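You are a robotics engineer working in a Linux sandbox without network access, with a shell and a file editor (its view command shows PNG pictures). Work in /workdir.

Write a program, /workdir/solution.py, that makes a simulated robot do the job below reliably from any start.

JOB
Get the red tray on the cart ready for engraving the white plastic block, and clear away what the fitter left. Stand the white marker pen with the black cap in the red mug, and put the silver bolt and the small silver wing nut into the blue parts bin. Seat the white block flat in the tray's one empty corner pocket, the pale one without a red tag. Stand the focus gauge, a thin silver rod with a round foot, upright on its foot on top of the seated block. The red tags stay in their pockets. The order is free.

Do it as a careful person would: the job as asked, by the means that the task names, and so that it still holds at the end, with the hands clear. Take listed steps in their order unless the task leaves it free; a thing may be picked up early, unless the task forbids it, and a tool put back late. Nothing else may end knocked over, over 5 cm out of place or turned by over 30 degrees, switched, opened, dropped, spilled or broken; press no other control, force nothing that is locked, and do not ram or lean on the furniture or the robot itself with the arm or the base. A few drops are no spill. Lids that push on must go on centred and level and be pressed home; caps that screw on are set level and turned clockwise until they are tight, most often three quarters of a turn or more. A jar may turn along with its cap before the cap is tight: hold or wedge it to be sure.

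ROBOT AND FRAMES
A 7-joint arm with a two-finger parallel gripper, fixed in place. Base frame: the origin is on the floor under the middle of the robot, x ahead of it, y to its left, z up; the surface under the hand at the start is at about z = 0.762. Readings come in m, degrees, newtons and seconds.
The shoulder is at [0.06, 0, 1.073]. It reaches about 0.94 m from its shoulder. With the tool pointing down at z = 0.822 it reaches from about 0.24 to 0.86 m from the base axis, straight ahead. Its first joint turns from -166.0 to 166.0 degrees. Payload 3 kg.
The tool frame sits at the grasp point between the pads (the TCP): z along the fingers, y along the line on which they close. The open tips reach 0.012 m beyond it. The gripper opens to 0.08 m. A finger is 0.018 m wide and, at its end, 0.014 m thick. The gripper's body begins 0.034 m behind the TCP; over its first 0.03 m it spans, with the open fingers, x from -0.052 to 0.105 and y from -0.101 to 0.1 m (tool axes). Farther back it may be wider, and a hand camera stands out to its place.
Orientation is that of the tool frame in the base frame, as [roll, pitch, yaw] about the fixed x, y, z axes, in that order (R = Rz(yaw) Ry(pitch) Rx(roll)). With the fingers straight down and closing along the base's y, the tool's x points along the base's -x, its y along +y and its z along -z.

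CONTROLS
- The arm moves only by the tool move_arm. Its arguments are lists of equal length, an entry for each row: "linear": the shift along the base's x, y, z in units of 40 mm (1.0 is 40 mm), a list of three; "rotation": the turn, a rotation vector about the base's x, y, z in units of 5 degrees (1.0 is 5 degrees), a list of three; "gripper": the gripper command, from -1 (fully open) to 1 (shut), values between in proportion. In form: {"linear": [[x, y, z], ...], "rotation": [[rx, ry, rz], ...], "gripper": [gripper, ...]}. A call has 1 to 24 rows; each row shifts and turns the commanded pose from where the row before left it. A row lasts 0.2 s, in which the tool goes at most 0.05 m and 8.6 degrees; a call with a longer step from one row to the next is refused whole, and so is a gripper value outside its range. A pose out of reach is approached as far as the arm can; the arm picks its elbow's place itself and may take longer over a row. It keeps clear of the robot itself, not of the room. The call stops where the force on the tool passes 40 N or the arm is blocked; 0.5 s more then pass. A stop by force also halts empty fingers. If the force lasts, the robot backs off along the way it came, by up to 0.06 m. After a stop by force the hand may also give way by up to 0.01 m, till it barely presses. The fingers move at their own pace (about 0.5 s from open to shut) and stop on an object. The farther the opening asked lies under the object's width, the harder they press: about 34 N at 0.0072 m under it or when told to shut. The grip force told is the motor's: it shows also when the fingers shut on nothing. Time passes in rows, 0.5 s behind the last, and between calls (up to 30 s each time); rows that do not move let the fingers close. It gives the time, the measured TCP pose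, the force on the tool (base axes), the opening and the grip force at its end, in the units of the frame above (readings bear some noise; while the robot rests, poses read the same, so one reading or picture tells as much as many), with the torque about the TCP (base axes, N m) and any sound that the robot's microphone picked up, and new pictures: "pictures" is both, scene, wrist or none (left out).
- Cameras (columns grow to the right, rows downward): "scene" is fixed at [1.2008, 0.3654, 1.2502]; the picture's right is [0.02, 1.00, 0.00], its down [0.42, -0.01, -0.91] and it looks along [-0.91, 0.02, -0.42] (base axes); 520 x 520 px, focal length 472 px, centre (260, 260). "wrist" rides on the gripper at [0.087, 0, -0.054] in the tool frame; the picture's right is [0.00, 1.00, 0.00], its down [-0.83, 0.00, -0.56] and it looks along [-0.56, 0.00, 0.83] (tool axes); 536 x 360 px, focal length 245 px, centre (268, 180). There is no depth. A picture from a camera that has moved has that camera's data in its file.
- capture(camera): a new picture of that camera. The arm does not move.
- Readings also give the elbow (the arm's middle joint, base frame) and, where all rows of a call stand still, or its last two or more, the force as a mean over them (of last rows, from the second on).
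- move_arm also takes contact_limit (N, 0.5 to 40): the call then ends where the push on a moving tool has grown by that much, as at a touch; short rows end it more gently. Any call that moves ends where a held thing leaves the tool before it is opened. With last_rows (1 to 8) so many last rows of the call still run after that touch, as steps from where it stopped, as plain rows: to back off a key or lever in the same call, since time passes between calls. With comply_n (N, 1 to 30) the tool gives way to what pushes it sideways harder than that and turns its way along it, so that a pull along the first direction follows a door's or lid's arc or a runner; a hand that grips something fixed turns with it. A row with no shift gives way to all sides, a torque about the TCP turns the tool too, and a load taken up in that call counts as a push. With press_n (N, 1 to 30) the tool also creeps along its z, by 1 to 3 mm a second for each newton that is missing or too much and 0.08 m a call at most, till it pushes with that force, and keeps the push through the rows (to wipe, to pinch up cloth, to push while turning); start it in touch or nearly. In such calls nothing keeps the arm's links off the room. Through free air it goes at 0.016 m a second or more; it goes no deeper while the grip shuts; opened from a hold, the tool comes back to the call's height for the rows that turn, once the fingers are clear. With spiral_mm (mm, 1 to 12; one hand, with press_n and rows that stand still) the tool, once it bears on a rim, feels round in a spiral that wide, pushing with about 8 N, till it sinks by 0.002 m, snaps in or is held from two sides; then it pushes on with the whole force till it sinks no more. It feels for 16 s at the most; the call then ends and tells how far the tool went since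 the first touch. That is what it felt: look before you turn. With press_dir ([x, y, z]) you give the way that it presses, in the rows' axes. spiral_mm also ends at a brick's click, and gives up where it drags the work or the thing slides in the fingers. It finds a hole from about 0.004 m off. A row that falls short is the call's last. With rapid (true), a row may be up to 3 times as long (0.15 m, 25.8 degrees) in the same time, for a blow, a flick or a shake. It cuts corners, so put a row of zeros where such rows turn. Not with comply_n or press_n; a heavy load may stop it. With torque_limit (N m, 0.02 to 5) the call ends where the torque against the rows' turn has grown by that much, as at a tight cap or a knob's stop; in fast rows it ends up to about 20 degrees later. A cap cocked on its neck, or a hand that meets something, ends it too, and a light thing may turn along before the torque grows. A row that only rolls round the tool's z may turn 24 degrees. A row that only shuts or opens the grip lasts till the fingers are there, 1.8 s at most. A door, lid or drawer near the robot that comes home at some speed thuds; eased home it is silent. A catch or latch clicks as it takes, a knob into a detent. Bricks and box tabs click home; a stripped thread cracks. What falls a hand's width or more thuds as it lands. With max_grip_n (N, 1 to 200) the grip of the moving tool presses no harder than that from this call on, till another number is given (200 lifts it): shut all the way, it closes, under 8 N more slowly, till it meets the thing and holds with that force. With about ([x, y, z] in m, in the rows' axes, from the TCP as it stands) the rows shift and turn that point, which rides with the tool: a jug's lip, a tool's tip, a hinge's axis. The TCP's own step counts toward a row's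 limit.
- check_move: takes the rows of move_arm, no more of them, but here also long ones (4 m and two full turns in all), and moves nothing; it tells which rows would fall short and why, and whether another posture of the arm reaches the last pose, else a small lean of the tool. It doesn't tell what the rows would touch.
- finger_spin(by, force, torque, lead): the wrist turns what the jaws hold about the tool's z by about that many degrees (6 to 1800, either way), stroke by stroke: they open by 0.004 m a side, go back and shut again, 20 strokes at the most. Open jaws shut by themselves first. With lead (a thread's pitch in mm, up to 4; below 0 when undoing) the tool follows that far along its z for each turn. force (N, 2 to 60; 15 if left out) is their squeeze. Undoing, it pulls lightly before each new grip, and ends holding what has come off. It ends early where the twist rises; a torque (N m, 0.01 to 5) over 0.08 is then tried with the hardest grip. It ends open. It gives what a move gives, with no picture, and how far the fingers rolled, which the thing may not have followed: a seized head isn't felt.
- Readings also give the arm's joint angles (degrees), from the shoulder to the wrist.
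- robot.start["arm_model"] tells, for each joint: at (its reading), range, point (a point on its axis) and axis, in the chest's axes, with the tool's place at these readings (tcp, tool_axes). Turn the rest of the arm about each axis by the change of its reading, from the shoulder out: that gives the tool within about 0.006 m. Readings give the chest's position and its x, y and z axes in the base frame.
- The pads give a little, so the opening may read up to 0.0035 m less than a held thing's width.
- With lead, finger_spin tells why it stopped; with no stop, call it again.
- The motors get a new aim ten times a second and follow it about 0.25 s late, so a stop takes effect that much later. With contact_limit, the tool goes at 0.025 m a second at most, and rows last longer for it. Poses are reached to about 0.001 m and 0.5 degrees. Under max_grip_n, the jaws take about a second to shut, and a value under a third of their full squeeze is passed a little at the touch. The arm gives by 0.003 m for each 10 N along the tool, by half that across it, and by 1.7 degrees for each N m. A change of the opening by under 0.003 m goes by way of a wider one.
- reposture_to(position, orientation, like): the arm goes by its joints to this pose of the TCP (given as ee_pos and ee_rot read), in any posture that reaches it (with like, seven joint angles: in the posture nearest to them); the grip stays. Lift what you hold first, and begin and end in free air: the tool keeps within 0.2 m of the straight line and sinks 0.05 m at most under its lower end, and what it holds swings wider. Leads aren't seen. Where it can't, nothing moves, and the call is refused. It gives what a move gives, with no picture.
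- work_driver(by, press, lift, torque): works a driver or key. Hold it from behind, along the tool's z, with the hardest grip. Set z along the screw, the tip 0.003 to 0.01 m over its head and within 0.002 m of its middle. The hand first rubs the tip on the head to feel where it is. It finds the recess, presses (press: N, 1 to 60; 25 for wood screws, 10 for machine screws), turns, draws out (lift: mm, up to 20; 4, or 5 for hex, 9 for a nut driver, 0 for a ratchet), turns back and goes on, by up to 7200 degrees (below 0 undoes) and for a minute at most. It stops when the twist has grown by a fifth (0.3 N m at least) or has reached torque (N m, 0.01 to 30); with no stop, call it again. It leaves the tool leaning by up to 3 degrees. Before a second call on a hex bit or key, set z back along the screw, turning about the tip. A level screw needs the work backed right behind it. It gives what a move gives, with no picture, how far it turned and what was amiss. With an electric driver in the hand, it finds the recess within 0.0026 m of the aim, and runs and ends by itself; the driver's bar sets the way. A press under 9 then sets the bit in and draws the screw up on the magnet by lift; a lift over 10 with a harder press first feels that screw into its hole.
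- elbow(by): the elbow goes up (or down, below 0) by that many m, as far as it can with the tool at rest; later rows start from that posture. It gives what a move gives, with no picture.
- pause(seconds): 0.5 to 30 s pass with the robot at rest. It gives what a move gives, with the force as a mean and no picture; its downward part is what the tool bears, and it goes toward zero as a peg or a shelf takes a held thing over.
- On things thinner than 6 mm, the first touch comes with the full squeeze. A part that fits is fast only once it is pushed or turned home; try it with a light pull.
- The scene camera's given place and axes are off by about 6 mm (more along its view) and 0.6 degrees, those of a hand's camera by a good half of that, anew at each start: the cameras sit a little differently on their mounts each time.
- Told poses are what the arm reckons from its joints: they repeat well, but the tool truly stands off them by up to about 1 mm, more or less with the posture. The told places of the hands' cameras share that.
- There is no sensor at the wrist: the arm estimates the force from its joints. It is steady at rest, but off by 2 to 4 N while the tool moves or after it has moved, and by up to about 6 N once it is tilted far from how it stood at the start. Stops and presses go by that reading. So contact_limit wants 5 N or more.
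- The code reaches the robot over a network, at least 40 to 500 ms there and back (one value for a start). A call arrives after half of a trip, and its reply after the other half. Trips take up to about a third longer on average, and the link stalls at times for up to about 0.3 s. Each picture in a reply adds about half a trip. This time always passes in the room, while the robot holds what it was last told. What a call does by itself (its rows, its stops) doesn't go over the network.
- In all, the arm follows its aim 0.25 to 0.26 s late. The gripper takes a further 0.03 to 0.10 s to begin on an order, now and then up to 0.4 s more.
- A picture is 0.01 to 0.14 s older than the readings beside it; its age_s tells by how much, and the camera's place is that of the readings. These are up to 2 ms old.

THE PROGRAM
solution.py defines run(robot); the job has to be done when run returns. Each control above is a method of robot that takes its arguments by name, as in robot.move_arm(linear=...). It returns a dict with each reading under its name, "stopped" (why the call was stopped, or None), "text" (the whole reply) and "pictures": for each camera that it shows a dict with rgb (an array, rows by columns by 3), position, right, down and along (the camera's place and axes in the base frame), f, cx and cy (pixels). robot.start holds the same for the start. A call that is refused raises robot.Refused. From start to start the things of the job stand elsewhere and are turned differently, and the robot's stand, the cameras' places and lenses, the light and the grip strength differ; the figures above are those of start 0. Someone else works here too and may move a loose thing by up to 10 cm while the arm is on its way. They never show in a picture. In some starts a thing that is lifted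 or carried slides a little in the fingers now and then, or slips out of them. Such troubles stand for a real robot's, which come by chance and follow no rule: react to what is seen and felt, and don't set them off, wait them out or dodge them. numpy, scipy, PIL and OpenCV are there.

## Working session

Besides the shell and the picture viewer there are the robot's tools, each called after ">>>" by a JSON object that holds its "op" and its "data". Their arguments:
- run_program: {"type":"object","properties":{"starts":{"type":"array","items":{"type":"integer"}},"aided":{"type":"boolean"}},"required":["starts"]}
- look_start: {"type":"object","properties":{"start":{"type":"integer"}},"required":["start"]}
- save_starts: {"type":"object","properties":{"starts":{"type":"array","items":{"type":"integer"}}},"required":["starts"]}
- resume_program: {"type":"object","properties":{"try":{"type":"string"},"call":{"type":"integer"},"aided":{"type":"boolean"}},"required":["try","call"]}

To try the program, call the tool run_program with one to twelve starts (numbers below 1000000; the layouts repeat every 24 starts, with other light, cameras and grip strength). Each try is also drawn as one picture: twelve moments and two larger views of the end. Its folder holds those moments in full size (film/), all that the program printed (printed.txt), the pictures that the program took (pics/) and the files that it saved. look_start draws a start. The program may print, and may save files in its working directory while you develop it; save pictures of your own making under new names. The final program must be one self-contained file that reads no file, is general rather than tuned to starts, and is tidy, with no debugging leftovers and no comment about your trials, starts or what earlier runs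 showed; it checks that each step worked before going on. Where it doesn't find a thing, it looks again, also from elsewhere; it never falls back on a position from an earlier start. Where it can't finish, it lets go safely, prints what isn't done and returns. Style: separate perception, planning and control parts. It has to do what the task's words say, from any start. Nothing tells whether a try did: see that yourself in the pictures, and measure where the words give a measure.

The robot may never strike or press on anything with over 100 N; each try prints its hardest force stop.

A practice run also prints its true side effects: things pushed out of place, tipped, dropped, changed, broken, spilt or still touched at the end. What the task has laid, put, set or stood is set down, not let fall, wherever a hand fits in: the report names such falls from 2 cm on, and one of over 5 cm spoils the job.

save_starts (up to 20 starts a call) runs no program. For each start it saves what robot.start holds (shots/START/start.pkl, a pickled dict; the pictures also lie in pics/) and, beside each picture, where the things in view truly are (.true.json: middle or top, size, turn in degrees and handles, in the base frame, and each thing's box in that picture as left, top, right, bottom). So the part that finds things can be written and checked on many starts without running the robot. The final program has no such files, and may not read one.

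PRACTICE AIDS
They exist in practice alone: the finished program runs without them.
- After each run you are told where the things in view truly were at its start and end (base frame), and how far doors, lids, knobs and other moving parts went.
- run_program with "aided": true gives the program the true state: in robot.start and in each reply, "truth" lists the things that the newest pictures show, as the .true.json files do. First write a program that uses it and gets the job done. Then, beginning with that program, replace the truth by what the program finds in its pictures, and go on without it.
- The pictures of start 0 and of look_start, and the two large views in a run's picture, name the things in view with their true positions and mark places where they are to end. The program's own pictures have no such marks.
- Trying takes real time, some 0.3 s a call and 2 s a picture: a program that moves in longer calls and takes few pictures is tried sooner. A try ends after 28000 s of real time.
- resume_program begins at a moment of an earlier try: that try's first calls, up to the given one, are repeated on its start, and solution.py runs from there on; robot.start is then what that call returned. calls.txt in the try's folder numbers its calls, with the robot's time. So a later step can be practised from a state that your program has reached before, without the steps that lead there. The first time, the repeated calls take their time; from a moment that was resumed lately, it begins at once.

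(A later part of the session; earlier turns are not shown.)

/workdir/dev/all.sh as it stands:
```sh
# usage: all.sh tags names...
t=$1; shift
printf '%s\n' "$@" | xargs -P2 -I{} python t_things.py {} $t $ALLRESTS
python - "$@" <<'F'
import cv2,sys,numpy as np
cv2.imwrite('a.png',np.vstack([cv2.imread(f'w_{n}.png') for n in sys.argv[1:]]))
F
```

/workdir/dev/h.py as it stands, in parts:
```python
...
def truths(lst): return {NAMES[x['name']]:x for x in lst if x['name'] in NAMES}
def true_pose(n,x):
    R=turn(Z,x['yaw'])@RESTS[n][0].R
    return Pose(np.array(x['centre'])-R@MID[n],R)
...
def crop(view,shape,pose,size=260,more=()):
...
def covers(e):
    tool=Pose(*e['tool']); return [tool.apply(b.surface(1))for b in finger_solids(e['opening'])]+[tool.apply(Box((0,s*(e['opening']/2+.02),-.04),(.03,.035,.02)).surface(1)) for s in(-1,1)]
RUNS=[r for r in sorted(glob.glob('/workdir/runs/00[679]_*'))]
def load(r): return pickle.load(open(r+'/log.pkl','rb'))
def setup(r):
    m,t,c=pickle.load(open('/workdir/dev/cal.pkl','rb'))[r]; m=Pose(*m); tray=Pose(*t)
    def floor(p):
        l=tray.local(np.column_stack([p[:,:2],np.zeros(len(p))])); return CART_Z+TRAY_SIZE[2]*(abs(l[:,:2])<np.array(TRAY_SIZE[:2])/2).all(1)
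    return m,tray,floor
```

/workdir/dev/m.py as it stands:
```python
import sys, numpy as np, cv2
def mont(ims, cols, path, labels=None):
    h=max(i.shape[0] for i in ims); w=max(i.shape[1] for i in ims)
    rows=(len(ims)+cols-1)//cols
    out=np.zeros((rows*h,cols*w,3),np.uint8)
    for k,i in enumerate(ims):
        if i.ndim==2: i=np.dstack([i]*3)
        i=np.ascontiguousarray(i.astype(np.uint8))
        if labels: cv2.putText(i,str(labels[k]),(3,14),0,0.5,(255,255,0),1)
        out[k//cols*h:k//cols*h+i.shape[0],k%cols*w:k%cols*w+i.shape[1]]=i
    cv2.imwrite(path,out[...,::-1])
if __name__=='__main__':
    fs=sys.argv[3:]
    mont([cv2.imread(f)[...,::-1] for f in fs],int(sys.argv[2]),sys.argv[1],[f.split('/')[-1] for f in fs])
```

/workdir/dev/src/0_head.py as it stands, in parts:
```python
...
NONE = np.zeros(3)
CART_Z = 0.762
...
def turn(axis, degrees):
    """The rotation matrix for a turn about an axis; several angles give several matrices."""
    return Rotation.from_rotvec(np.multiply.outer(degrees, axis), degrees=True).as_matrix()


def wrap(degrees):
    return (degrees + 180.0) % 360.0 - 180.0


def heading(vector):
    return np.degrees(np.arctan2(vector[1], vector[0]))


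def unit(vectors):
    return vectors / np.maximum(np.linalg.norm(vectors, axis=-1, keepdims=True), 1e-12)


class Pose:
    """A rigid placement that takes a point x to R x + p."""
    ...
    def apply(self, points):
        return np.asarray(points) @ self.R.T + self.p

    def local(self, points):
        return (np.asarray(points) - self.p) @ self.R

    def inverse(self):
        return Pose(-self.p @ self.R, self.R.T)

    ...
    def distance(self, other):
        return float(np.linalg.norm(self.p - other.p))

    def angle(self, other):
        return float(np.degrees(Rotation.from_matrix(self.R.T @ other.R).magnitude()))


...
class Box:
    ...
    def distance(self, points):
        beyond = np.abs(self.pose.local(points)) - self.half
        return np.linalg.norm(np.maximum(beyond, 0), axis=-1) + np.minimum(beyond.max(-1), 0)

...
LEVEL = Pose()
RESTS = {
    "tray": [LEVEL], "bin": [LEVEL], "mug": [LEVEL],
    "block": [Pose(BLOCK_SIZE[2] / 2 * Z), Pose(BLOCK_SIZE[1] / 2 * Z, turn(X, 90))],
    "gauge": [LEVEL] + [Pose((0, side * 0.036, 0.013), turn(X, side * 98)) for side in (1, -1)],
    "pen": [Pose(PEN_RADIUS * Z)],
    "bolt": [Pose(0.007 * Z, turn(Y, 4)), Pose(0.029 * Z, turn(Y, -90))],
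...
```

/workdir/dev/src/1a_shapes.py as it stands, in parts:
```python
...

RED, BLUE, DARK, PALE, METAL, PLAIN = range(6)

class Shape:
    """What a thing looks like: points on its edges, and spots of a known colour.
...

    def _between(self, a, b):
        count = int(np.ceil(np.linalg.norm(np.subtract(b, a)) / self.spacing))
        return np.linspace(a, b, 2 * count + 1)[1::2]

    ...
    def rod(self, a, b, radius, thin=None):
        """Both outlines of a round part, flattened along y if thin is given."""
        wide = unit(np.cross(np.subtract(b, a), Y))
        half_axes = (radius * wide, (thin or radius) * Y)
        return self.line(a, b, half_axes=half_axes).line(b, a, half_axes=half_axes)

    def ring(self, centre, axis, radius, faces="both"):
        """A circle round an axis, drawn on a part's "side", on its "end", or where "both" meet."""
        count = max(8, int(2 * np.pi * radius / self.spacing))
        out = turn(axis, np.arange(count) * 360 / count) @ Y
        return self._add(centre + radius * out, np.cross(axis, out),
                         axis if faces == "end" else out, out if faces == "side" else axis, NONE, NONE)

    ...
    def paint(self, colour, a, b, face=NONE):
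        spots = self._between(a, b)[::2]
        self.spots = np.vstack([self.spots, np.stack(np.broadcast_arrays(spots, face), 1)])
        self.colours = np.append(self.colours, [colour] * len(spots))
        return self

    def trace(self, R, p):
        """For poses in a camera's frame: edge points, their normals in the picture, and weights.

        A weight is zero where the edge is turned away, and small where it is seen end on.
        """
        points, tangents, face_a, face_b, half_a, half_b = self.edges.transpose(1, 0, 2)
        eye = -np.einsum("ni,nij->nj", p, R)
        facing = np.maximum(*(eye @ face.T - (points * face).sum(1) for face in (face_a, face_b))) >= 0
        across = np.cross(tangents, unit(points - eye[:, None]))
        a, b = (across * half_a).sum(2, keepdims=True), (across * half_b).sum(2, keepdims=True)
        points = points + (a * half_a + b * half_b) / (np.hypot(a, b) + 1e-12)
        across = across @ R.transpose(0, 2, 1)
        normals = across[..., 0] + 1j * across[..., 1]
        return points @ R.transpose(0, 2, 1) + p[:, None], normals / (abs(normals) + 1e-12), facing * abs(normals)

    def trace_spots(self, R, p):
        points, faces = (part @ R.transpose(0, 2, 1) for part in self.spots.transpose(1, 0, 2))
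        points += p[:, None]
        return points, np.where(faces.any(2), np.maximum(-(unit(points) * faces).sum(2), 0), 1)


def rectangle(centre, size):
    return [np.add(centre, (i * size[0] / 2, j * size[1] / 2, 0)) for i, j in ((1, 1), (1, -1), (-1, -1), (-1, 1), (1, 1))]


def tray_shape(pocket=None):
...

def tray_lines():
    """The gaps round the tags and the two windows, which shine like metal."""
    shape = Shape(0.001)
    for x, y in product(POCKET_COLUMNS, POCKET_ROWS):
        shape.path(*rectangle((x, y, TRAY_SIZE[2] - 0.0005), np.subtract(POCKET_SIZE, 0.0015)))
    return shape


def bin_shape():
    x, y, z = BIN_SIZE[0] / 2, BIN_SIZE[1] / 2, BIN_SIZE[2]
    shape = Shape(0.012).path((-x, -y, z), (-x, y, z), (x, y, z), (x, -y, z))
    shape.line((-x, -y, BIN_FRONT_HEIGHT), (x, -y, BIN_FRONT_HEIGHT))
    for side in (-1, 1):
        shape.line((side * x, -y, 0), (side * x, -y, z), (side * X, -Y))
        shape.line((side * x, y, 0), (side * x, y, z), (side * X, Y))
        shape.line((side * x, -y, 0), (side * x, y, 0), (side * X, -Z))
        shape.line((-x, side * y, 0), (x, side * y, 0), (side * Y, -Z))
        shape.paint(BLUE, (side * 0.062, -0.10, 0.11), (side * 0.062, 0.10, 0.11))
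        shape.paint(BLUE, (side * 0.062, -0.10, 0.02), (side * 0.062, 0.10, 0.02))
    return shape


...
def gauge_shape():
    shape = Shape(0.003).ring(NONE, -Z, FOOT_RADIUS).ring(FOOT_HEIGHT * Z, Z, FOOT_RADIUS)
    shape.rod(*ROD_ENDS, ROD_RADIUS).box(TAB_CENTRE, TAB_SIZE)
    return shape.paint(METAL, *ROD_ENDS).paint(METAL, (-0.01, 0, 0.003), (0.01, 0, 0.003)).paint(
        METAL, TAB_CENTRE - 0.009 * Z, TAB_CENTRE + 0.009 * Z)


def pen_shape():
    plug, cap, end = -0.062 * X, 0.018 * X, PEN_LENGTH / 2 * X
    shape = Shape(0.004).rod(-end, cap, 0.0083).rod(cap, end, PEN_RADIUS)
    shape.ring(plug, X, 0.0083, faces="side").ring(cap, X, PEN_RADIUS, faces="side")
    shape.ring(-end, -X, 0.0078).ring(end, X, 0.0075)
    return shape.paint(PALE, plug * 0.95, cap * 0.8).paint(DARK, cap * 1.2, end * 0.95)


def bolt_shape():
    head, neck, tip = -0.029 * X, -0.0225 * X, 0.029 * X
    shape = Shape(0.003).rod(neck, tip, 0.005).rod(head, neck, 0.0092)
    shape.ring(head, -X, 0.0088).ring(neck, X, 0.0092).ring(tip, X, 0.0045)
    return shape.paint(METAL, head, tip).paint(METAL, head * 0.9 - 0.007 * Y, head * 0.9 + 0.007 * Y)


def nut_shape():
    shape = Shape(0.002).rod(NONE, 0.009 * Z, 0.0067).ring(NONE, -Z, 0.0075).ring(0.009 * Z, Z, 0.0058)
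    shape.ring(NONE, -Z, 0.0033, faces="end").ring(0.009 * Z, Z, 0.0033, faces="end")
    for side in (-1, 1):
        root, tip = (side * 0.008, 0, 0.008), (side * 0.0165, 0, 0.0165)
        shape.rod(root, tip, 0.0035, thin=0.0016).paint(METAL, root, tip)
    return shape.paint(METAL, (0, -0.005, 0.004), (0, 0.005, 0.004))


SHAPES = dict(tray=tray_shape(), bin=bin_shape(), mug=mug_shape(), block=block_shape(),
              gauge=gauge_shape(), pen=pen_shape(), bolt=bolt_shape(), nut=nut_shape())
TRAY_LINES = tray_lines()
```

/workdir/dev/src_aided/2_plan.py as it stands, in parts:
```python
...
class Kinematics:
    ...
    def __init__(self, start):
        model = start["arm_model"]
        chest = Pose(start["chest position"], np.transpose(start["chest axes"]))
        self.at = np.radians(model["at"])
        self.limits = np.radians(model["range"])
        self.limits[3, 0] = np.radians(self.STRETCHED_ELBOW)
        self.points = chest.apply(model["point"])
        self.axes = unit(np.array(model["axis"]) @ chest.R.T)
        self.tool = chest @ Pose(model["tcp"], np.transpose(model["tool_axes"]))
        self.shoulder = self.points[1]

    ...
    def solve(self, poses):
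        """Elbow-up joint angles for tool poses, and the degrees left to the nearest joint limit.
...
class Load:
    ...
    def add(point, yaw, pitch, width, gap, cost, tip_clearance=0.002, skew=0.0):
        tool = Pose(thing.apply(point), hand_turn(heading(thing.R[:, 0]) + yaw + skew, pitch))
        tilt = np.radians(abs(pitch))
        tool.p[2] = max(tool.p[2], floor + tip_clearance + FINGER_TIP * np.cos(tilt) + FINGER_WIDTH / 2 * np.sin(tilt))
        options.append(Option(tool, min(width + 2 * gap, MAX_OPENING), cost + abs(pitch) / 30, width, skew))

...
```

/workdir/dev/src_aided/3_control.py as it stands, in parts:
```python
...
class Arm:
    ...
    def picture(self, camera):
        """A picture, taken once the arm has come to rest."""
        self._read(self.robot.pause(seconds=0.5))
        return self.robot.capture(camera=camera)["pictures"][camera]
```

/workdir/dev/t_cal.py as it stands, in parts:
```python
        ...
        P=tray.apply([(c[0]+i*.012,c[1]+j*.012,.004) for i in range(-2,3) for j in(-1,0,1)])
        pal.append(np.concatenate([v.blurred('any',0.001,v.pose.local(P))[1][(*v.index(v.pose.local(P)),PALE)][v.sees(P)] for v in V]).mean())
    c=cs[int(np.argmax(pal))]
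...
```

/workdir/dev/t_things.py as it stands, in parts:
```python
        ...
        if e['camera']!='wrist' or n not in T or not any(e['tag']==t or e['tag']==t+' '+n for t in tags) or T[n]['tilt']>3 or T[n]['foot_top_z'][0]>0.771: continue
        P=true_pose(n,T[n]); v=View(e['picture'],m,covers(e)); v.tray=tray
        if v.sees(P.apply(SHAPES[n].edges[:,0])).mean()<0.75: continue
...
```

View /workdir/dev/a.png

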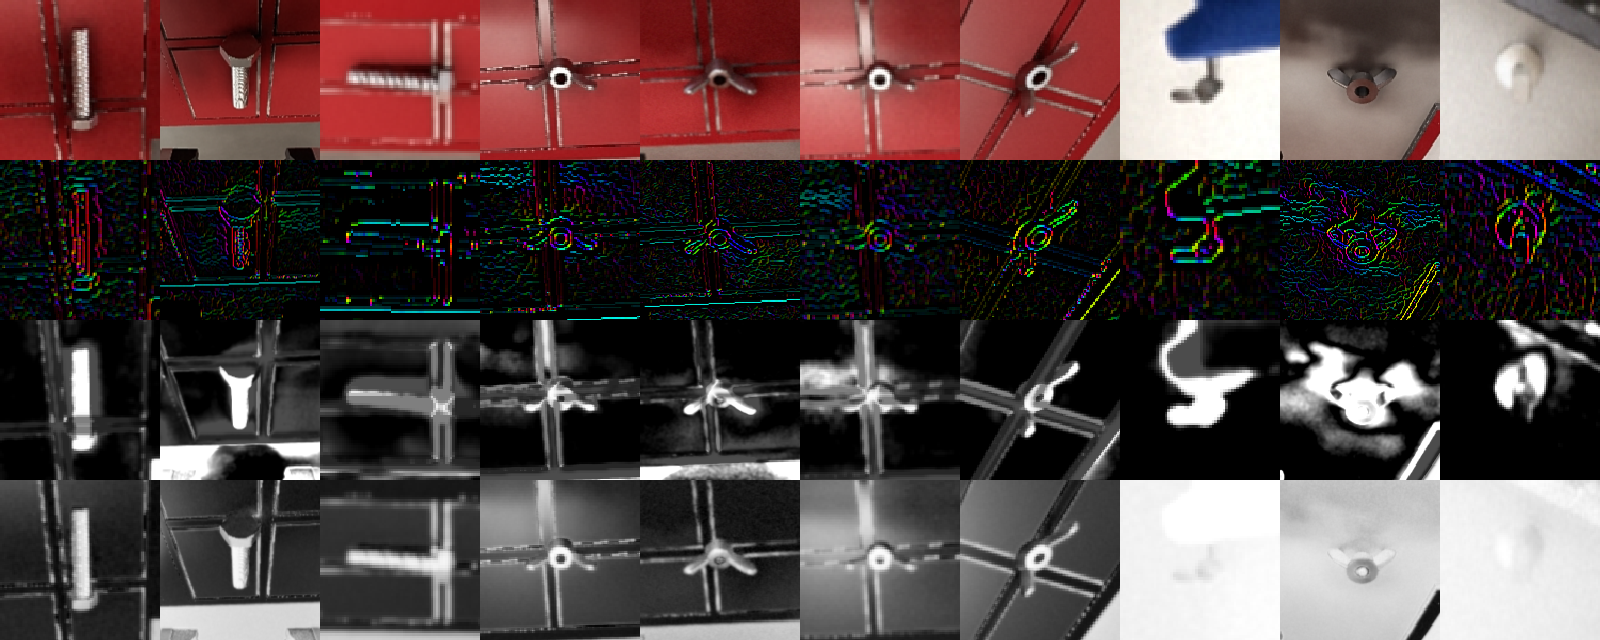

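```bash
cd /workdir/dev && cat > src/1b_view.py <<'E'


def ramp(values, low, high):
    return np.clip((values - low) / (high - low), 0, 1)


def blur(image, sigma):
    if np.iscomplexobj(image):
        return blur(image.real, sigma) + 1j * blur(image.imag, sigma)
    return cv2.GaussianBlur(image, (0, 0), sigma)


def disc(radius):
    return cv2.getStructuringElement(cv2.MORPH_ELLIPSE, (2 * radius + 1,) * 2)


def sample(image, pixels):
    """An image's values between its pixels. Pixels are complex numbers: column + i row."""
    return map_coordinates(image, [pixels.imag, pixels.real], order=1, mode="nearest")


def edge_field(channels):
    """Squared gradients in units of the grain, as complex numbers: so an edge has no sign."""
    smooth = blur(channels, 0.7)
    gradient = cv2.Sobel(smooth, -1, 1, 0) + 1j * cv2.Sobel(smooth, -1, 0, 1)
    field = np.atleast_3d(gradient ** 2).mean(2)
    return field / (NOISE * np.quantile(abs(field), 0.4) + FLOOR)

NOISE, FLOOR = 7.0, 30.0


class View:
    """One picture, its camera, and the maps that shapes are matched against."""

    def __init__(self, picture, mount=LEVEL, covers=()):
        axes = np.column_stack([picture["right"], picture["down"], picture["along"]])
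        self.told = Pose(picture["position"], Rotation.from_matrix(axes).as_matrix())
        self.pose = self.told @ mount
        self.focal, self.centre = picture["f"], picture["cx"] - 0.5 + 1j * (picture["cy"] - 0.5)
        self.rgb = np.ascontiguousarray(picture["rgb"], np.uint8)
        self.clear = self._clear(covers)
        self.edges, self.colours = self._analyse()
        self.maps = {}

    def _clear(self, covers):
        """Which pixels show the scene: neither the rim, nor the solids that the points outline."""
        clear = np.pad(np.ones(np.subtract(self.rgb.shape[:2], 4), np.uint8), 2)
        for points in covers:
            pixels = self.pixels(self.pose.local(points))
            corners = np.column_stack([pixels.real, pixels.imag]).round().astype(np.int32)
            cv2.fillConvexPoly(clear, cv2.convexHull(corners), 0)
        return clear.astype(bool)

    def _analyse(self):
        """Edge fields of three kinds, and a map for each of the colours."""
        rgb = self.rgb.astype(np.float32)
        red, green, blue = smooth = blur(rgb, 0.6).transpose(2, 0, 1)
        redness = ramp((red - np.maximum(green, blue)) / (red + 10), 0.30, 0.55)
        blueness = ramp((blue - red) / (blue + 10), 0.15, 0.40)
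        light, plain = smooth.max(0), 1 - np.maximum(redness, blueness)

        # Metal is greyer than a coloured ground, once the tray's thin gaps are wiped out,
        # and lighter or darker than a grey one.
        per_metre = self.focal / (self.pose.p[2] - CART_Z)
        grey = 255 * (smooth.min(0) + 6) / (light + 12)
        grey = cv2.morphologyEx(grey, cv2.MORPH_OPEN, disc(int(np.clip(OPEN * per_metre, 1, 3))))
        window = 2 * int(np.clip(0.022 * per_metre, 7, 50)) + 1
        grey_ground, light_ground = (cv2.medianBlur(image.astype(np.uint8), window) for image in (grey, light))
        on_grey = cv2.erode(ramp(grey, 120, 170), disc(2))
        metal = np.maximum(ramp(grey - grey_ground, 12, 45),
                           ramp(blur(abs(light - light_ground), 1.0), 6, 22) * ramp(grey_ground, 120, 170) * plain)

        edges = dict(any=edge_field(rgb), red=edge_field(rgb[..., 0] - rgb[..., 1:].mean(2)))
        edges["metal"] = edges["any"] * (on_grey + LUMA) + edge_field(grey) * (1 - on_grey) * GREY
        dark, pale = ramp(light, 120, 60) * plain, ramp(light, 60, 110) * plain
        return edges, np.dstack([redness, blueness, dark, pale, metal, plain, 1 - metal]).astype(np.float32)

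    def pixels(self, points):
        """Where points in the camera's frame show in the picture."""
        return (points[..., 0] + 1j * points[..., 1]) * (self.focal / np.maximum(points[..., 2], 0.005)) + self.centre

    def index(self, points):
        pixels, (rows, columns) = self.pixels(points), self.clear.shape
        return (np.clip(pixels.imag + 0.5, 0, rows - 1).astype(int),
                np.clip(pixels.real + 0.5, 0, columns - 1).astype(int))

    def sees(self, points):
        return self.clear[self.index(self.pose.local(points))]

    def _ridges(self, kind):
        strength, across = abs(self.edges[kind]), np.exp(0.5j * np.angle(self.edges[kind]))
        grid = np.add.outer(1j * np.arange(strength.shape[0]), np.arange(strength.shape[1]))
        crest = (strength >= sample(strength, grid + across)) & (strength > sample(strength, grid - across))
        return (crest * self.clear * self.edges[kind] / (strength + 1)).astype(np.complex64)

    def blurred(self, kind, miss, points):
        """Edge and colour maps that forgive a miss of so many metres at points in the camera's frame."""
        if kind not in self.maps:
            self.maps[kind] = self._ridges(kind)
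        sigma = 2 ** int(np.clip(np.log2(1.4 * miss * self.focal / max(np.median(points[:, 2]), 0.05)), 0, 4))
        if (kind, sigma) not in self.maps:
            near = blur(self.maps[kind], sigma) * sigma * 2.5
            self.maps[kind, sigma] = near / np.maximum(abs(near), 1), blur(self.colours, sigma / 2)
        return self.maps[kind, sigma]

    def find_edges(self, shape, pose, span):
        """Seeks each edge point's edge across itself: gives pixels, normals and which were found."""
        points, normals, weights = (part[0] for part in shape.trace(pose.R[None], pose.p[None]))
        pixels, steps = self.pixels(points), np.arange(-span - 0.25, span + 0.3, 0.25)
        across = sample(self.edges[shape.edge_kind], pixels[:, None] + steps * normals[:, None])
        across *= normals[:, None].conj() ** 2
        strength = np.where(across.real > 0.6 * abs(across), across.real, 0)
        middle = strength[:, 1:-1]
        peaks = (middle >= strength[:, :-2]) & (middle > strength[:, 2:]) & (middle > 1)
        best = (peaks * middle ** 0.25 * np.exp(-(steps[1:-1] / span) ** 2)).argmax(1) + 1
        around = np.clip(best[:, None] + np.arange(-3, 4), 0, len(steps) - 1)
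        crest = np.take_along_axis(strength, around, 1)
        crest = crest - crest.min(1, keepdims=True) + 1e-9
        shift = (steps[around] * crest).sum(1) / crest.sum(1)
        return pixels + shift * normals, normals, (weights > 0.2) & self.clear[self.index(points)] & peaks.any(1)

OPEN, LUMA, GREY = 0.0011, 0.02, 1.0


def rate(shape, views, R, p, miss):
    """For many poses of a shape: how well what is in sight of it matches, and the share in sight.

    A miss of so many metres is forgiven.
    """
    by_colour = shape.colours[:, None] == np.unique(shape.colours)
    matched = edges_seen = coloured = spots_seen = share = 0
    for view in views:
        R_seen, p_seen = view.pose.R.T @ R, view.pose.local(p)
        edges, colours = view.blurred(shape.edge_kind, miss, p_seen)
        points, normals, weights = shape.trace(R_seen, p_seen)
        at = view.index(points)
        seen = weights * view.clear[at]
        matched += (np.maximum((edges[at] * normals.conj() ** 2).real, 0) * seen).sum(1)
        edges_seen += seen.sum(1)
        share = np.maximum(share, seen.sum(1) / weights.sum(1))
        points, weights = shape.trace_spots(R_seen, p_seen)
        at = view.index(points)
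        seen = weights * view.clear[at]
        coloured += (colours[(*at, shape.colours)] * seen) @ by_colour
        spots_seen += seen @ by_colour
    colour = ((coloured + 0.1) / (spots_seen + 0.2)).prod(1) ** (1 / min(by_colour.shape[1], 1.5))
    return matched / (edges_seen + 1) * (0.15 + 0.85 * colour), share


def merit(match, share):
    return match * (0.3 + 0.7 * share)


def nudge(values):
    return Pose(values[:3], Rotation.from_rotvec(values[3:6], degrees=True).as_matrix())


def fit(shape, views, seen_from, spread, spans):
    """The values, of about the given spread, for which seen_from(view, values) lays a shape on its edges."""
    x, probes = np.zeros(len(spread)), np.vstack([np.zeros(len(spread)), 0.01 * np.eye(len(spread))])
    for span in np.repeat(spans, 2):
        misses = []
        for view in views:
            poses = [seen_from(view, values) for values in (x + probes) * spread]
            edges, normals, found = view.find_edges(shape, poses[0], span)
            points = shape.trace(np.array([pose.R for pose in poses]), np.array([pose.p for pose in poses]))[0]
            misses.append(((view.pixels(points) - edges) * normals.conj()).real[:, found] / (0.4 * span))
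        misses = np.hstack(misses)
        slopes, step = (misses[1:] - misses[0]) / 0.01, np.zeros(len(x))
        for _ in range(4):
            weighted = slopes / (1 + (misses[0] + step @ slopes) ** 2)
            step = -np.linalg.solve(weighted @ slopes.T + np.eye(len(x)), weighted @ misses[0] + x)
        x += step
    return x * spread


def refine(shape, views, pose, frame, spread, spans=(2.5, 1.5)):
    """The pose, shifted along and turned about the axes of a frame till it fits the views."""
    def moved(values):
        return frame @ nudge(values) @ frame.inverse() @ pose
    return moved(fit(shape, views, lambda view, values: view.pose.inverse() @ moved(values), np.array(spread), spans))


def narrow_down(shape, views, place, grid, steps):
    """The best few poses: rates place(values) on a grid, then on ever finer ones round the best."""
    steps = np.array(steps, float)
    merits = np.concatenate([merit(*rate(shape, views, *place(part), 0.5 * steps[0]))
                             for part in np.array_split(grid, len(grid) // 1000 + 1)])
    apart, moves = 1.6 * steps, np.array(list(product((-1, 0, 1), repeat=len(steps))))
    for count in (60, 25, 10, 4):
        best = []
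        for i in np.argsort(-merits)[:30 * count]:
            if len(best) < count and not (abs(grid[best] - grid[i]) < apart).all(1).any():
                best.append(i)
        if count == 4:
            return [Pose(p, R) for R, p in zip(*place(grid[best]))]
        steps = steps / 2
        grid = (grid[best, None] + moves * steps).reshape(-1, len(steps))
        merits = merit(*rate(shape, views, *place(grid), 0.6 * steps[0]))


@dataclass
class Sighting:
    pose: Pose
    match: float
    share: float = 0

    @property
    def score(self):
        return merit(self.match, self.share)


def sighting(name, views, pose):
    match, share = rate(SHAPES[name], views, pose.R[None], pose.p[None], SEARCH_STEPS[name][0] / 8)
    return Sighting(pose, float(match[0]), float(share[0]))


SEARCH_STEPS = dict(tray=(0.03, 7.5), bin=(0.02, 10), mug=(0.014, 30), block=(0.009, 15), gauge=(0.006, 15),
                    pen=(0.009, 9), bolt=(0.006, 12), nut=(0.005, 20))
HALF_TURN_ALIKE = ("tray", "block")


def search(name, views, centre, radius, floor, rests):
    """Sightings of a thing at rest within a radius, the best first. floor(points) gives heights."""
    shape, (step, turn_step) = SHAPES[name], SEARCH_STEPS[name]
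    ticks = np.arange(-radius, radius + step / 2, step)
    places = np.array([(x, y) for x in ticks for y in ticks if np.hypot(x, y) <= radius]) + centre[:2]
    yaws = np.arange(0, 180 if name in HALF_TURN_ALIKE else 360, turn_step)
    sightings = []
    for rest in rests:
        def place(values):
            R = turn(Z, values[:, 2])
            return R @ rest.R, np.column_stack([values[:, :2], floor(values[:, :2])]) + R @ rest.p

        p = np.column_stack([places, floor(places) + rest.p[2]])
        hints = np.zeros(len(places))
        for view in views:
            seen = view.pose.local(p)
            at = view.index(seen)
            colours = view.blurred(shape.edge_kind, step, seen)[1]
            hints = np.maximum(hints, colours[(*at, shape.colours[0])] * view.clear[at])
        likely = places[(hints > 0.08) | (step > 0.01)]
        if len(likely):
            grid = np.column_stack([np.repeat(likely, len(yaws), 0), np.tile(yaws, len(likely))])
            for pose in narrow_down(shape, views, place, grid, (step, step, turn_step)):
                pose = refine(shape, views, pose, Pose(pose.p), (0.003, 0.003, 1e-5, 1e-3, 1e-3, 5))
                sightings.append(sighting(name, views, pose))
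    return sorted(sightings, key=lambda found: -found.score)


def calibrate(views, tray, pocket):
    """How the wrist camera truly sits on its mount, and the tray's pose, from several views of the tray."""
    def seen_from(view, values):
        return (view.told @ nudge(values[:6])).inverse() @ tray @ nudge(values[6:])

    spread = np.array([0.004] * 3 + [0.5] * 3 + [0.01, 0.01, 1e-4, 0.01, 0.01, 2])
    values = fit(tray_shape(pocket), views, seen_from, spread, (9, 5, 2.5, 1.5))
    return nudge(values[:6]), tray @ nudge(values[6:])
E
python - <<'E'
s=open('src/1a_shapes.py').read()
a=s.index('def tray_lines'); b=s.index('def bin_shape'); s=s[:a]+s[b:]
s=s.replace("TRAY_LINES = tray_lines()\n","").replace("METAL, PLAIN = range(6)","METAL, PLAIN, GROUND = range(7)")
s=s.replace("shape = Shape(0.003).ring(NONE, -Z, FOOT",'shape = Shape(0.003, "metal").ring(NONE, -Z, FOOT').replace("Shape(0.003).rod(neck",'Shape(0.003, "metal").rod(neck').replace("Shape(0.002).rod",'Shape(0.002, "metal").rod')
s=s.replace("return shape.paint(PALE, plug * 0.95, cap * 0.8).paint(DARK, cap * 1.2, end * 0.95)","""for side in (-0.005 * Y, 0.005 * Y):
        shape.paint(PALE, plug * 0.95 + side, cap * 0.8 + side).paint(DARK, cap * 1.2 + side, end * 0.95 + side)
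    return shape""")
s=s.replace("return shape.paint(METAL, head, tip).paint(METAL, head * 0.9 - 0.007 * Y, head * 0.9 + 0.007 * Y)","""shape.paint(METAL, neck, tip)
    for side in (-Y, Y):
        for _ in range(2):
            shape.paint(METAL, head * 0.9 + 0.005 * side, head * 0.9 + 0.008 * side)
        shape.paint(GROUND, neck * 0.7 + 0.009 * side, tip + 0.009 * side)
    return shape.paint(GROUND, tip * 1.15, tip * 1.5)""")
open('src/1a_shapes.py','w').write(s)
E
sed -i 's/; v.tray=tray//' t_things.py
export OMP_NUM_THREADS=1 OPENBLAS_NUM_THREADS=1; bash all.sh survey,calib gauge bolt nut pen;  bash all.sh high,low block gauge pen bolt nut
```

```text
gauge 57 wrong 2 good [0.   0.3  0.48 0.58 0.64] bad [0.   0.   0.   0.   0.22] err [2.07 3.63 5.41] yaw [  7.11 135.58 169.14] bias [-0.1  0.2  0. ] t 0.22
bolt 92 wrong 8 good [0.27 0.35 0.44 0.51 0.55] bad [0.   0.   0.29 0.38 0.42] err [2.2  3.18 5.15] yaw [  1.28   3.9  179.72] bias [0.8 1.6 0.8] t 0.24
nut 71 wrong 28 good [0.   0.   0.35 0.49 0.55] bad [0.   0.   0.29 0.5  0.55] err [0.86 2.93 5.86] yaw [ 2.25 83.99 89.8 ] bias [0. 0. 0.] t 0.2
pen 75 wrong 0 good [0.45 0.51 0.61 0.68 0.73] bad [0.   0.27 0.34 0.46 0.54] err [1.69 3.19 4.9 ] yaw [0.54 0.83 1.02] bias [ 0.9  1.1 -0.4] t 0.37
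gauge 24 wrong 2 good [0.   0.32 0.54 0.63 0.69] bad [0.  0.  0.  0.  0.3] err [1.1  1.96 2.36] yaw [  4.28  10.26 175.06] bias [ 0.8 -0.  -0.9] t 0.24
block 26 wrong 0 good [0.72 0.76 0.86 0.91 0.93] bad [0.   0.16 0.42 0.52 0.55] err [0.94 1.53 3.84] yaw [0.21 0.56 0.66] bias [ 0.3 -0.5 -0. ] t 0.25
bolt 36 wrong 6 good [0.   0.32 0.43 0.53 0.58] bad [0.   0.   0.23 0.31 0.4 ] err [1.1  5.55 5.81] yaw [  1.67  86.26 178.69] bias [0.  0.2 1.5] t 0.27
pen 26 wrong 0 good [0.6  0.65 0.73 0.78 0.81] bad [0.29 0.31 0.43 0.48 0.5 ] err [2.01 2.54 3.06] yaw [0.07 0.22 0.35] bias [0.3 1.9 0.1] t 0.47
nut 34 wrong 0 good [0.28 0.33 0.43 0.51 0.74] bad [0.   0.   0.   0.   0.27] err [0.91 3.07 4.71] yaw [ 2.83 89.33 89.81] bias [ 0.3 -0.  -0.4] t 0.23
```

View /workdir/dev/a.png

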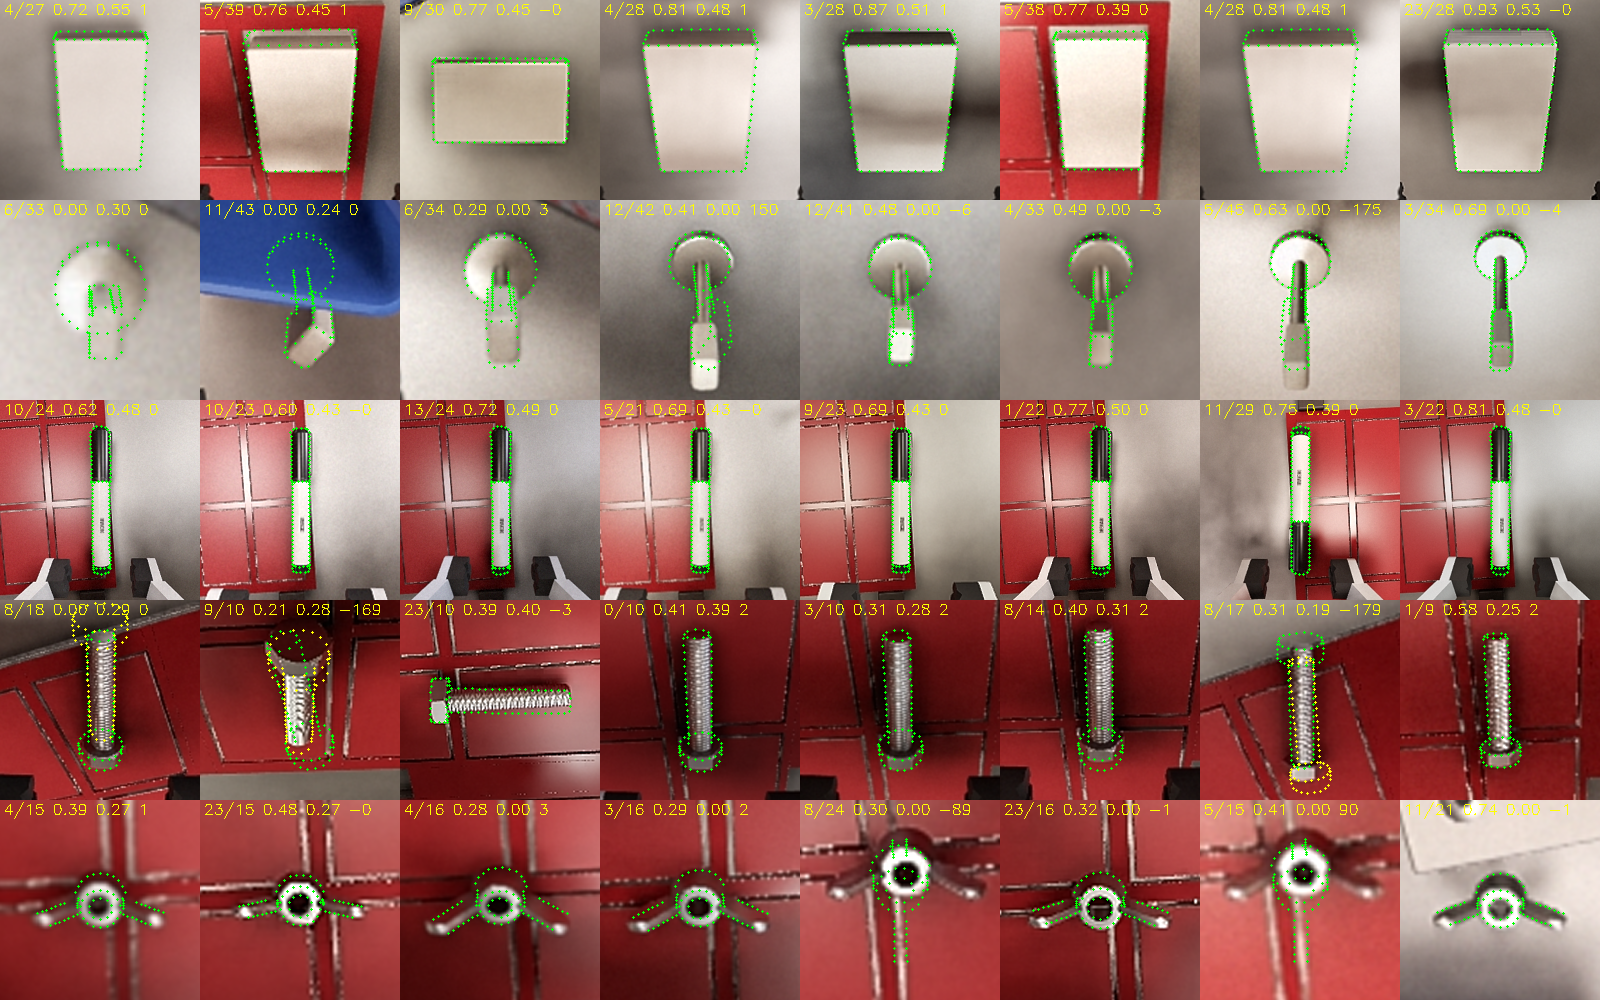

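```bash
cd /workdir/dev && cat > t_multi.py <<'E'
from h import *
for a in sys.argv[3:]: exec(a)
n=sys.argv[1]; tags=sys.argv[2].split(','); rows=[]; ims=[]; lab=[]
for r in RUNS:
    L=load(r); m,tray,floor=setup(r); V=[]; T={}
    for e in L[:9]: T.update(truths(e['truth']))
    P=true_pose(n,T[n])
    for e in L:
        if e['tag'] in('lost','lifted '+n): break
        if e['camera']=='wrist' and any(e['tag']==t or e['tag']==t+' '+n for t in tags):
            v=View(e['picture'],m,covers(e)); v.tray=tray; V.append(v)
    if not V or max(v.sees(P.apply(SHAPES[n].edges[:,0])).mean() for v in V)<.5: continue
    c,rad=(tray.p,.24) if n in('bolt','nut','pen') else (P.p+[.013,.031,0],.3)
    t=time.time(); S=search(n,V,c,rad,floor,RESTS[n]); t=time.time()-t
    tol={'bin':.015,'mug':.01}.get(n,.006)
    def dyaw(s):
        dy=wrap(heading(s.pose.R[:,0])-heading(P.R[:,0])); return wrap(2*dy)/2 if n in('block','nut') else dy
    err=lambda s:np.linalg.norm((s.pose.p-P.p))
    ok=lambda s:err(s)<tol and abs(dyaw(s))<25 and s.pose.R[2,2]>.9
    good=[s for s in S if ok(s)]; near=[s for s in S if not ok(s) and err(s)<.035]; bad=[s for s in S if err(s)>=.035]
    g,nr,b=(x[0] if x else Sighting(P,0) for x in(good,near,bad))
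    rows.append((g.score,nr.score,b.score,err(g)*1000,abs(dyaw(g)),t,not(S and ok(S[0])),*(P.local(g.pose.p)*1000)[:2]))
    o=max((nr,b),key=lambda s:s.score); v=max(V,key=lambda v:v.sees(o.pose.apply(SHAPES[n].edges[:,0])).mean()/v.pose.distance(o.pose))
    ims.append(crop(v,SHAPES[n],o.pose,200)); lab.append(f"{r.split('start')[1]} {g.score:.2f} {nr.score:.2f} {b.score:.2f}")
R=np.array(rows); q=lambda a:np.quantile(a,[0,.1,.5,.9,1]).round(2)
print(n,sys.argv[3:],len(R),'wrong',int(R[:,6].sum()),'good',q(R[:,0])[:3],'near/good',q(R[:,1]/(R[:,0]+.01))[2:],'bad',q(R[:,2])[2:],'err',q(R[:,3])[2::2],'yaw',q(R[:,4])[2::2],'bias',np.median(R[:,7:],0).round(1),'t',R[:,5].mean().round(1))
o=list(np.argsort(R[:,0]-R[:,1:3].max(1))[:8])
mont([ims[k] for k in o],8,f'/workdir/dev/w_{n}.png',[lab[k] for k in o])
E
sed 's/t_things.py {} $t $ALLRESTS/t_multi.py {} $t $P/' all.sh > multi.sh
export OMP_NUM_THREADS=1 OPENBLAS_NUM_THREADS=1; time bash multi.sh survey,calib bin mug block gauge pen bolt nut
```

```text
mug [] 16 wrong 1 good [0.27 0.3  0.35] near/good [0.65 0.81 1.03] bad [0. 0. 0.] err [1.73 3.35] yaw [0.97 3.15] bias [-0.1  0.1] t 4.5
bin [] 16 wrong 0 good [0.39 0.52 0.63] near/good [0.85 0.93 0.96] bad [0.4  0.46 0.51] err [3.74 5.78] yaw [0.38 1.58] bias [-0.  -0.9] t 6.0
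block [] 16 wrong 0 good [0.62 0.63 0.68] near/good [0.53 0.58 0.69] bad [0.39 0.51 0.55] err [0.9  1.87] yaw [0.23 0.65] bias [ 0.1 -0.1] t 11.8
pen [] 16 wrong 0 good [0.58 0.59 0.62] near/good [0.54 0.69 0.7 ] bad [0.28 0.3  0.35] err [1.43 2.9 ] yaw [0.3  0.53] bias [0.5 1.3] t 11.2
Still running in the background as job /tmp/bash_jobs.1000/5921f82c350f (pid 2441).
```

View /workdir/dev/a.png

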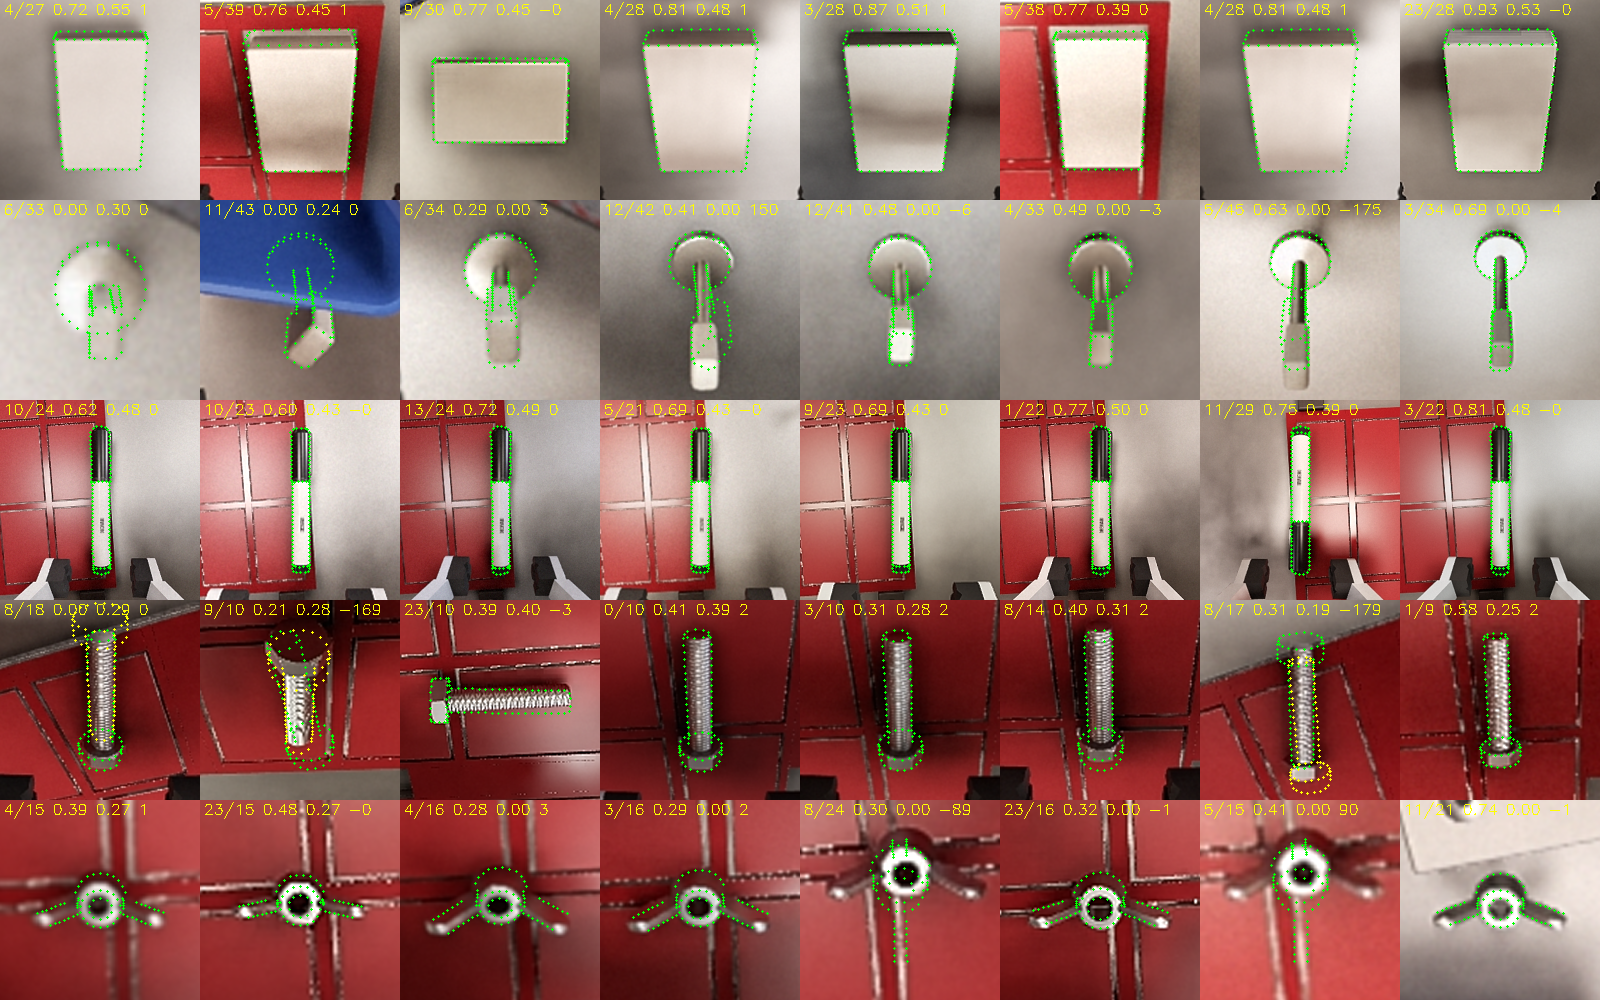

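```bash
kill -- -$(cat /tmp/bash_jobs.1000/5921f82c350f/pid); cat /tmp/bash_jobs.1000/5921f82c350f/stdout | tail -n +5; cd /workdir/dev && python - <<'E'
s=open('src/1a_shapes.py').read()
a=s.index('    def trace(self'); b=s.index('def rectangle')
s=s[:a]+'''    def trace(self, R, p, every=1):
        """For poses in a camera's frame: edge points, their normals in the picture, and weights.

        A weight is zero where the edge is turned away, and small where it is seen end on.
        """
        points, tangents, face_a, face_b, half_a, half_b = self.edges[::every].transpose(1, 2, 0).astype(p.dtype)
        eye = -np.einsum("ni,nij->nj", p, R)

        def towards_eye(vectors):
            return eye @ vectors - (points * vectors).sum(0)

        facing = np.maximum(towards_eye(face_a), towards_eye(face_b)) >= 0
        a, b = (towards_eye(np.cross(half, tangents, axis=0))[:, None] for half in (half_a, half_b))
        points_seen = R @ (points + (a * half_a + b * half_b) / (np.sqrt(a * a + b * b) + 1e-12)) + p[..., None]
        (x, y, z), (dx, dy, dz) = points_seen.transpose(1, 0, 2), (R @ tangents).transpose(1, 0, 2)
        normals = (dy * z - dz * y) + 1j * (dz * x - dx * z)
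        lengths = abs(normals) + 1e-9
        return points_seen.transpose(0, 2, 1), normals / lengths, facing * lengths / np.sqrt(x * x + y * y + z * z)

    def trace_spots(self, R, p):
        """For poses in a camera's frame: the spots, and how squarely each faces the camera."""
        points, faces = self.spots.transpose(1, 2, 0).astype(p.dtype)
        towards = np.maximum(-np.einsum("ni,nij->nj", unit(p), R) @ faces, 0)
        return (R @ points + p[..., None]).transpose(0, 2, 1), np.where(faces.any(0), towards, 1)


'''+s[b:]
open('src/1a_shapes.py','w').write(s)
s=open('src/1b_view.py').read()
a=s.index('def rate('); b=s.index('def merit')
s=s[:a]+'''def rate(shape, views, R, p, miss, every=1):
    """For many poses of a shape: how well what is in sight of it matches, and the share in sight.

    A miss of so many metres is forgiven. Near views count for more than far ones.
    """
    by_colour = (shape.colours[:, None] == np.unique(shape.colours)).astype(np.float32)
    matched, edges_seen, share = np.zeros((3, len(p)))
    coloured, spots_seen = np.zeros((2, len(p), by_colour.shape[1]))
    for view in views:
        rows = np.flatnonzero(view.faces(p, shape.size))
        if not len(rows):
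            continue
        R_seen, p_seen = (view.pose.R.T @ R[rows]).astype(np.float32), view.pose.local(p[rows]).astype(np.float32)
        nearness = np.minimum(0.09 / (p_seen ** 2).sum(1), 2)[:, None]
        edges, colours = view.blurred(shape.edge_kind, miss, p_seen)

        points, normals, weights = shape.trace(R_seen, p_seen, every)
        at = view.index(points)
        seen = weights * view.clear.take(at)
        share[rows] = np.maximum(share[rows], seen.sum(1) / (weights.sum(1) + 1e-9))
        seen *= nearness
        matched[rows] += (np.maximum((edges.take(at) * normals.conj() ** 2).real, 0) * seen).sum(1)
        edges_seen[rows] += seen.sum(1)

        points, weights = shape.trace_spots(R_seen, p_seen)
        at = view.index(points)
        seen = weights * view.clear.take(at) * nearness
        coloured[rows] += (colours.take(at * colours.shape[2] + shape.colours) * seen) @ by_colour
        spots_seen[rows] += seen @ by_colour
    colour = ((coloured + 0.05) / (spots_seen + 0.1)).prod(1) ** (1 / min(by_colour.shape[1], 1.5))
    return matched / (edges_seen + 0.3) * (0.15 + 0.85 * colour), share


'''+s[b:]
s=s.replace('''        pixels, (rows, columns) = self.pixels(points), self.clear.shape
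        return (np.clip(pixels.imag + 0.5, 0, rows - 1).astype(int),
                np.clip(pixels.real + 0.5, 0, columns - 1).astype(int))

    def sees(self, points):
        return self.clear[self.index(self.pose.local(points))]
''','''        """The same as indices into a flattened map; points outside the picture fall on its rim."""
        pixels, (rows, columns) = self.pixels(points), self.clear.shape
        return (np.clip(pixels.imag + 0.5, 0, rows - 1).astype(np.int32) * columns
                + np.clip(pixels.real + 0.5, 0, columns - 1).astype(np.int32))

    def sees(self, points):
        return self.clear.take(self.index(self.pose.local(points)))

    def faces(self, points, margin):
        """Which points lie in the field of view, or within a margin of it."""
        x, y, z = self.pose.local(points).T
        return np.maximum(abs(x) - z * self.centre.real / self.focal, abs(y) - z * self.centre.imag / self.focal) < margin
''')
s=s.replace("self.clear[self.index(points)] & peaks","self.clear.take(self.index(points)) & peaks")
s=s.replace("0.5 * steps[0]))\n                             for part in np.array_split(grid, len(grid) // 1000 + 1)","0.5 * steps[0], every=3))\n                             for part in np.array_split(grid, len(grid) // 1500 + 1)")
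s=s.replace('''        hints = np.zeros(len(places))
        for view in views:
            seen = view.pose.local(p)
            at = view.index(seen)
            colours = view.blurred(shape.edge_kind, step, seen)[1]
            hints = np.maximum(hints, colours[(*at, shape.colours[0])] * view.clear[at])
        likely = places[(hints > 0.08) | (step > 0.01)]
''','''        hints, looks = np.zeros((2, len(places)))
        for view in views:
            seen = view.pose.local(p)
            at = view.index(seen)
            colours = view.blurred(shape.edge_kind, step, seen)[1]
            hints += colours[..., shape.colours[0]].take(at) * view.clear.take(at)
            looks += view.clear.take(at)
        likely = places[(hints > 0.12 * looks) | (step > 0.01)]
''')
s=s.replace('HALF_TURN_ALIKE = ("tray", "block")','HALF_TURN_ALIKE = ("tray", "block", "nut")')
s=s.replace("180 if name in HALF_TURN_ALIKE else 360","360")
s=s.replace("    yaws = np.arange(0, 360, turn_step)\n    sightings = []\n    for rest in rests:\n","    sightings = []\n    for rest in rests:\n        yaws = np.arange(0, 180 if name in HALF_TURN_ALIKE and not rest.p[1] else 360, turn_step)\n\n")
open('src/1b_view.py','w').write(s)
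s=open('src/1a_shapes.py').read()
s=s.replace('''    def _between(self''','''    @property
    def size(self):
        return np.linalg.norm(self.edges[:, 0], axis=1).max()

    def _between(self''')
open('src/1a_shapes.py','w').write(s)
s=open('t_cal.py').read()
s=s.replace("v.blurred('any',0.001,v.pose.local(P))[1][(*v.index(v.pose.local(P)),PALE)]","v.colours[...,PALE].take(v.index(v.pose.local(P)))")
open('t_cal.py','w').write(s)
E
export OMP_NUM_THREADS=1 OPENBLAS_NUM_THREADS=1; time bash multi.sh survey,calib gauge bin mug block pen bolt nut
```

```text
bin [] 16 wrong 0 good [0.42 0.5  0.66] near/good [0.86 0.95 0.95] bad [0.4  0.46 0.53] err [2.21 5.64] yaw [0.38 1.18] bias [-0.2 -1. ] t 1.1
mug [] 16 wrong 0 good [0.26 0.29 0.35] near/good [0.62 0.77 0.95] bad [0. 0. 0.] err [1.65 3.42] yaw [0.71 2.45] bias [-0.1  0.2] t 0.9
gauge [] 16 wrong 2 good [0.32 0.35 0.42] near/good [0.85 0.96 1.04] bad [0.29 0.39 0.46] err [1.02 2.88] yaw [1.65 6.75] bias [ 0.3 -0.4] t 3.2
block [] 16 wrong 0 good [0.62 0.62 0.69] near/good [0.52 0.56 0.7 ] bad [0.42 0.51 0.55] err [0.9  1.87] yaw [0.23 0.65] bias [ 0.1 -0.1] t 1.7
pen [] 16 wrong 0 good [0.58 0.6  0.64] near/good [0.54 0.67 0.69] bad [0.3  0.33 0.36] err [1.42 2.9 ] yaw [0.3  0.53] bias [0.5 1.3] t 1.7
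bolt [] 16 wrong 0 good [0.38 0.39 0.42] near/good [0.59 0.67 0.73] bad [0.23 0.25 0.27] err [1.65 2.62] yaw [1.38 1.79] bias [0.6 1.5] t 1.8
nut [] 16 wrong 1 good [0.28 0.3  0.32] near/good [0.61 0.7  0.77] bad [0.27 0.31 0.35] err [0.77 2.36] yaw [ 3.82 10.37] bias [-0.   0.2] t 1.7
real	2m1.289s
user	3m49.347s
sys	0m1.156s
```

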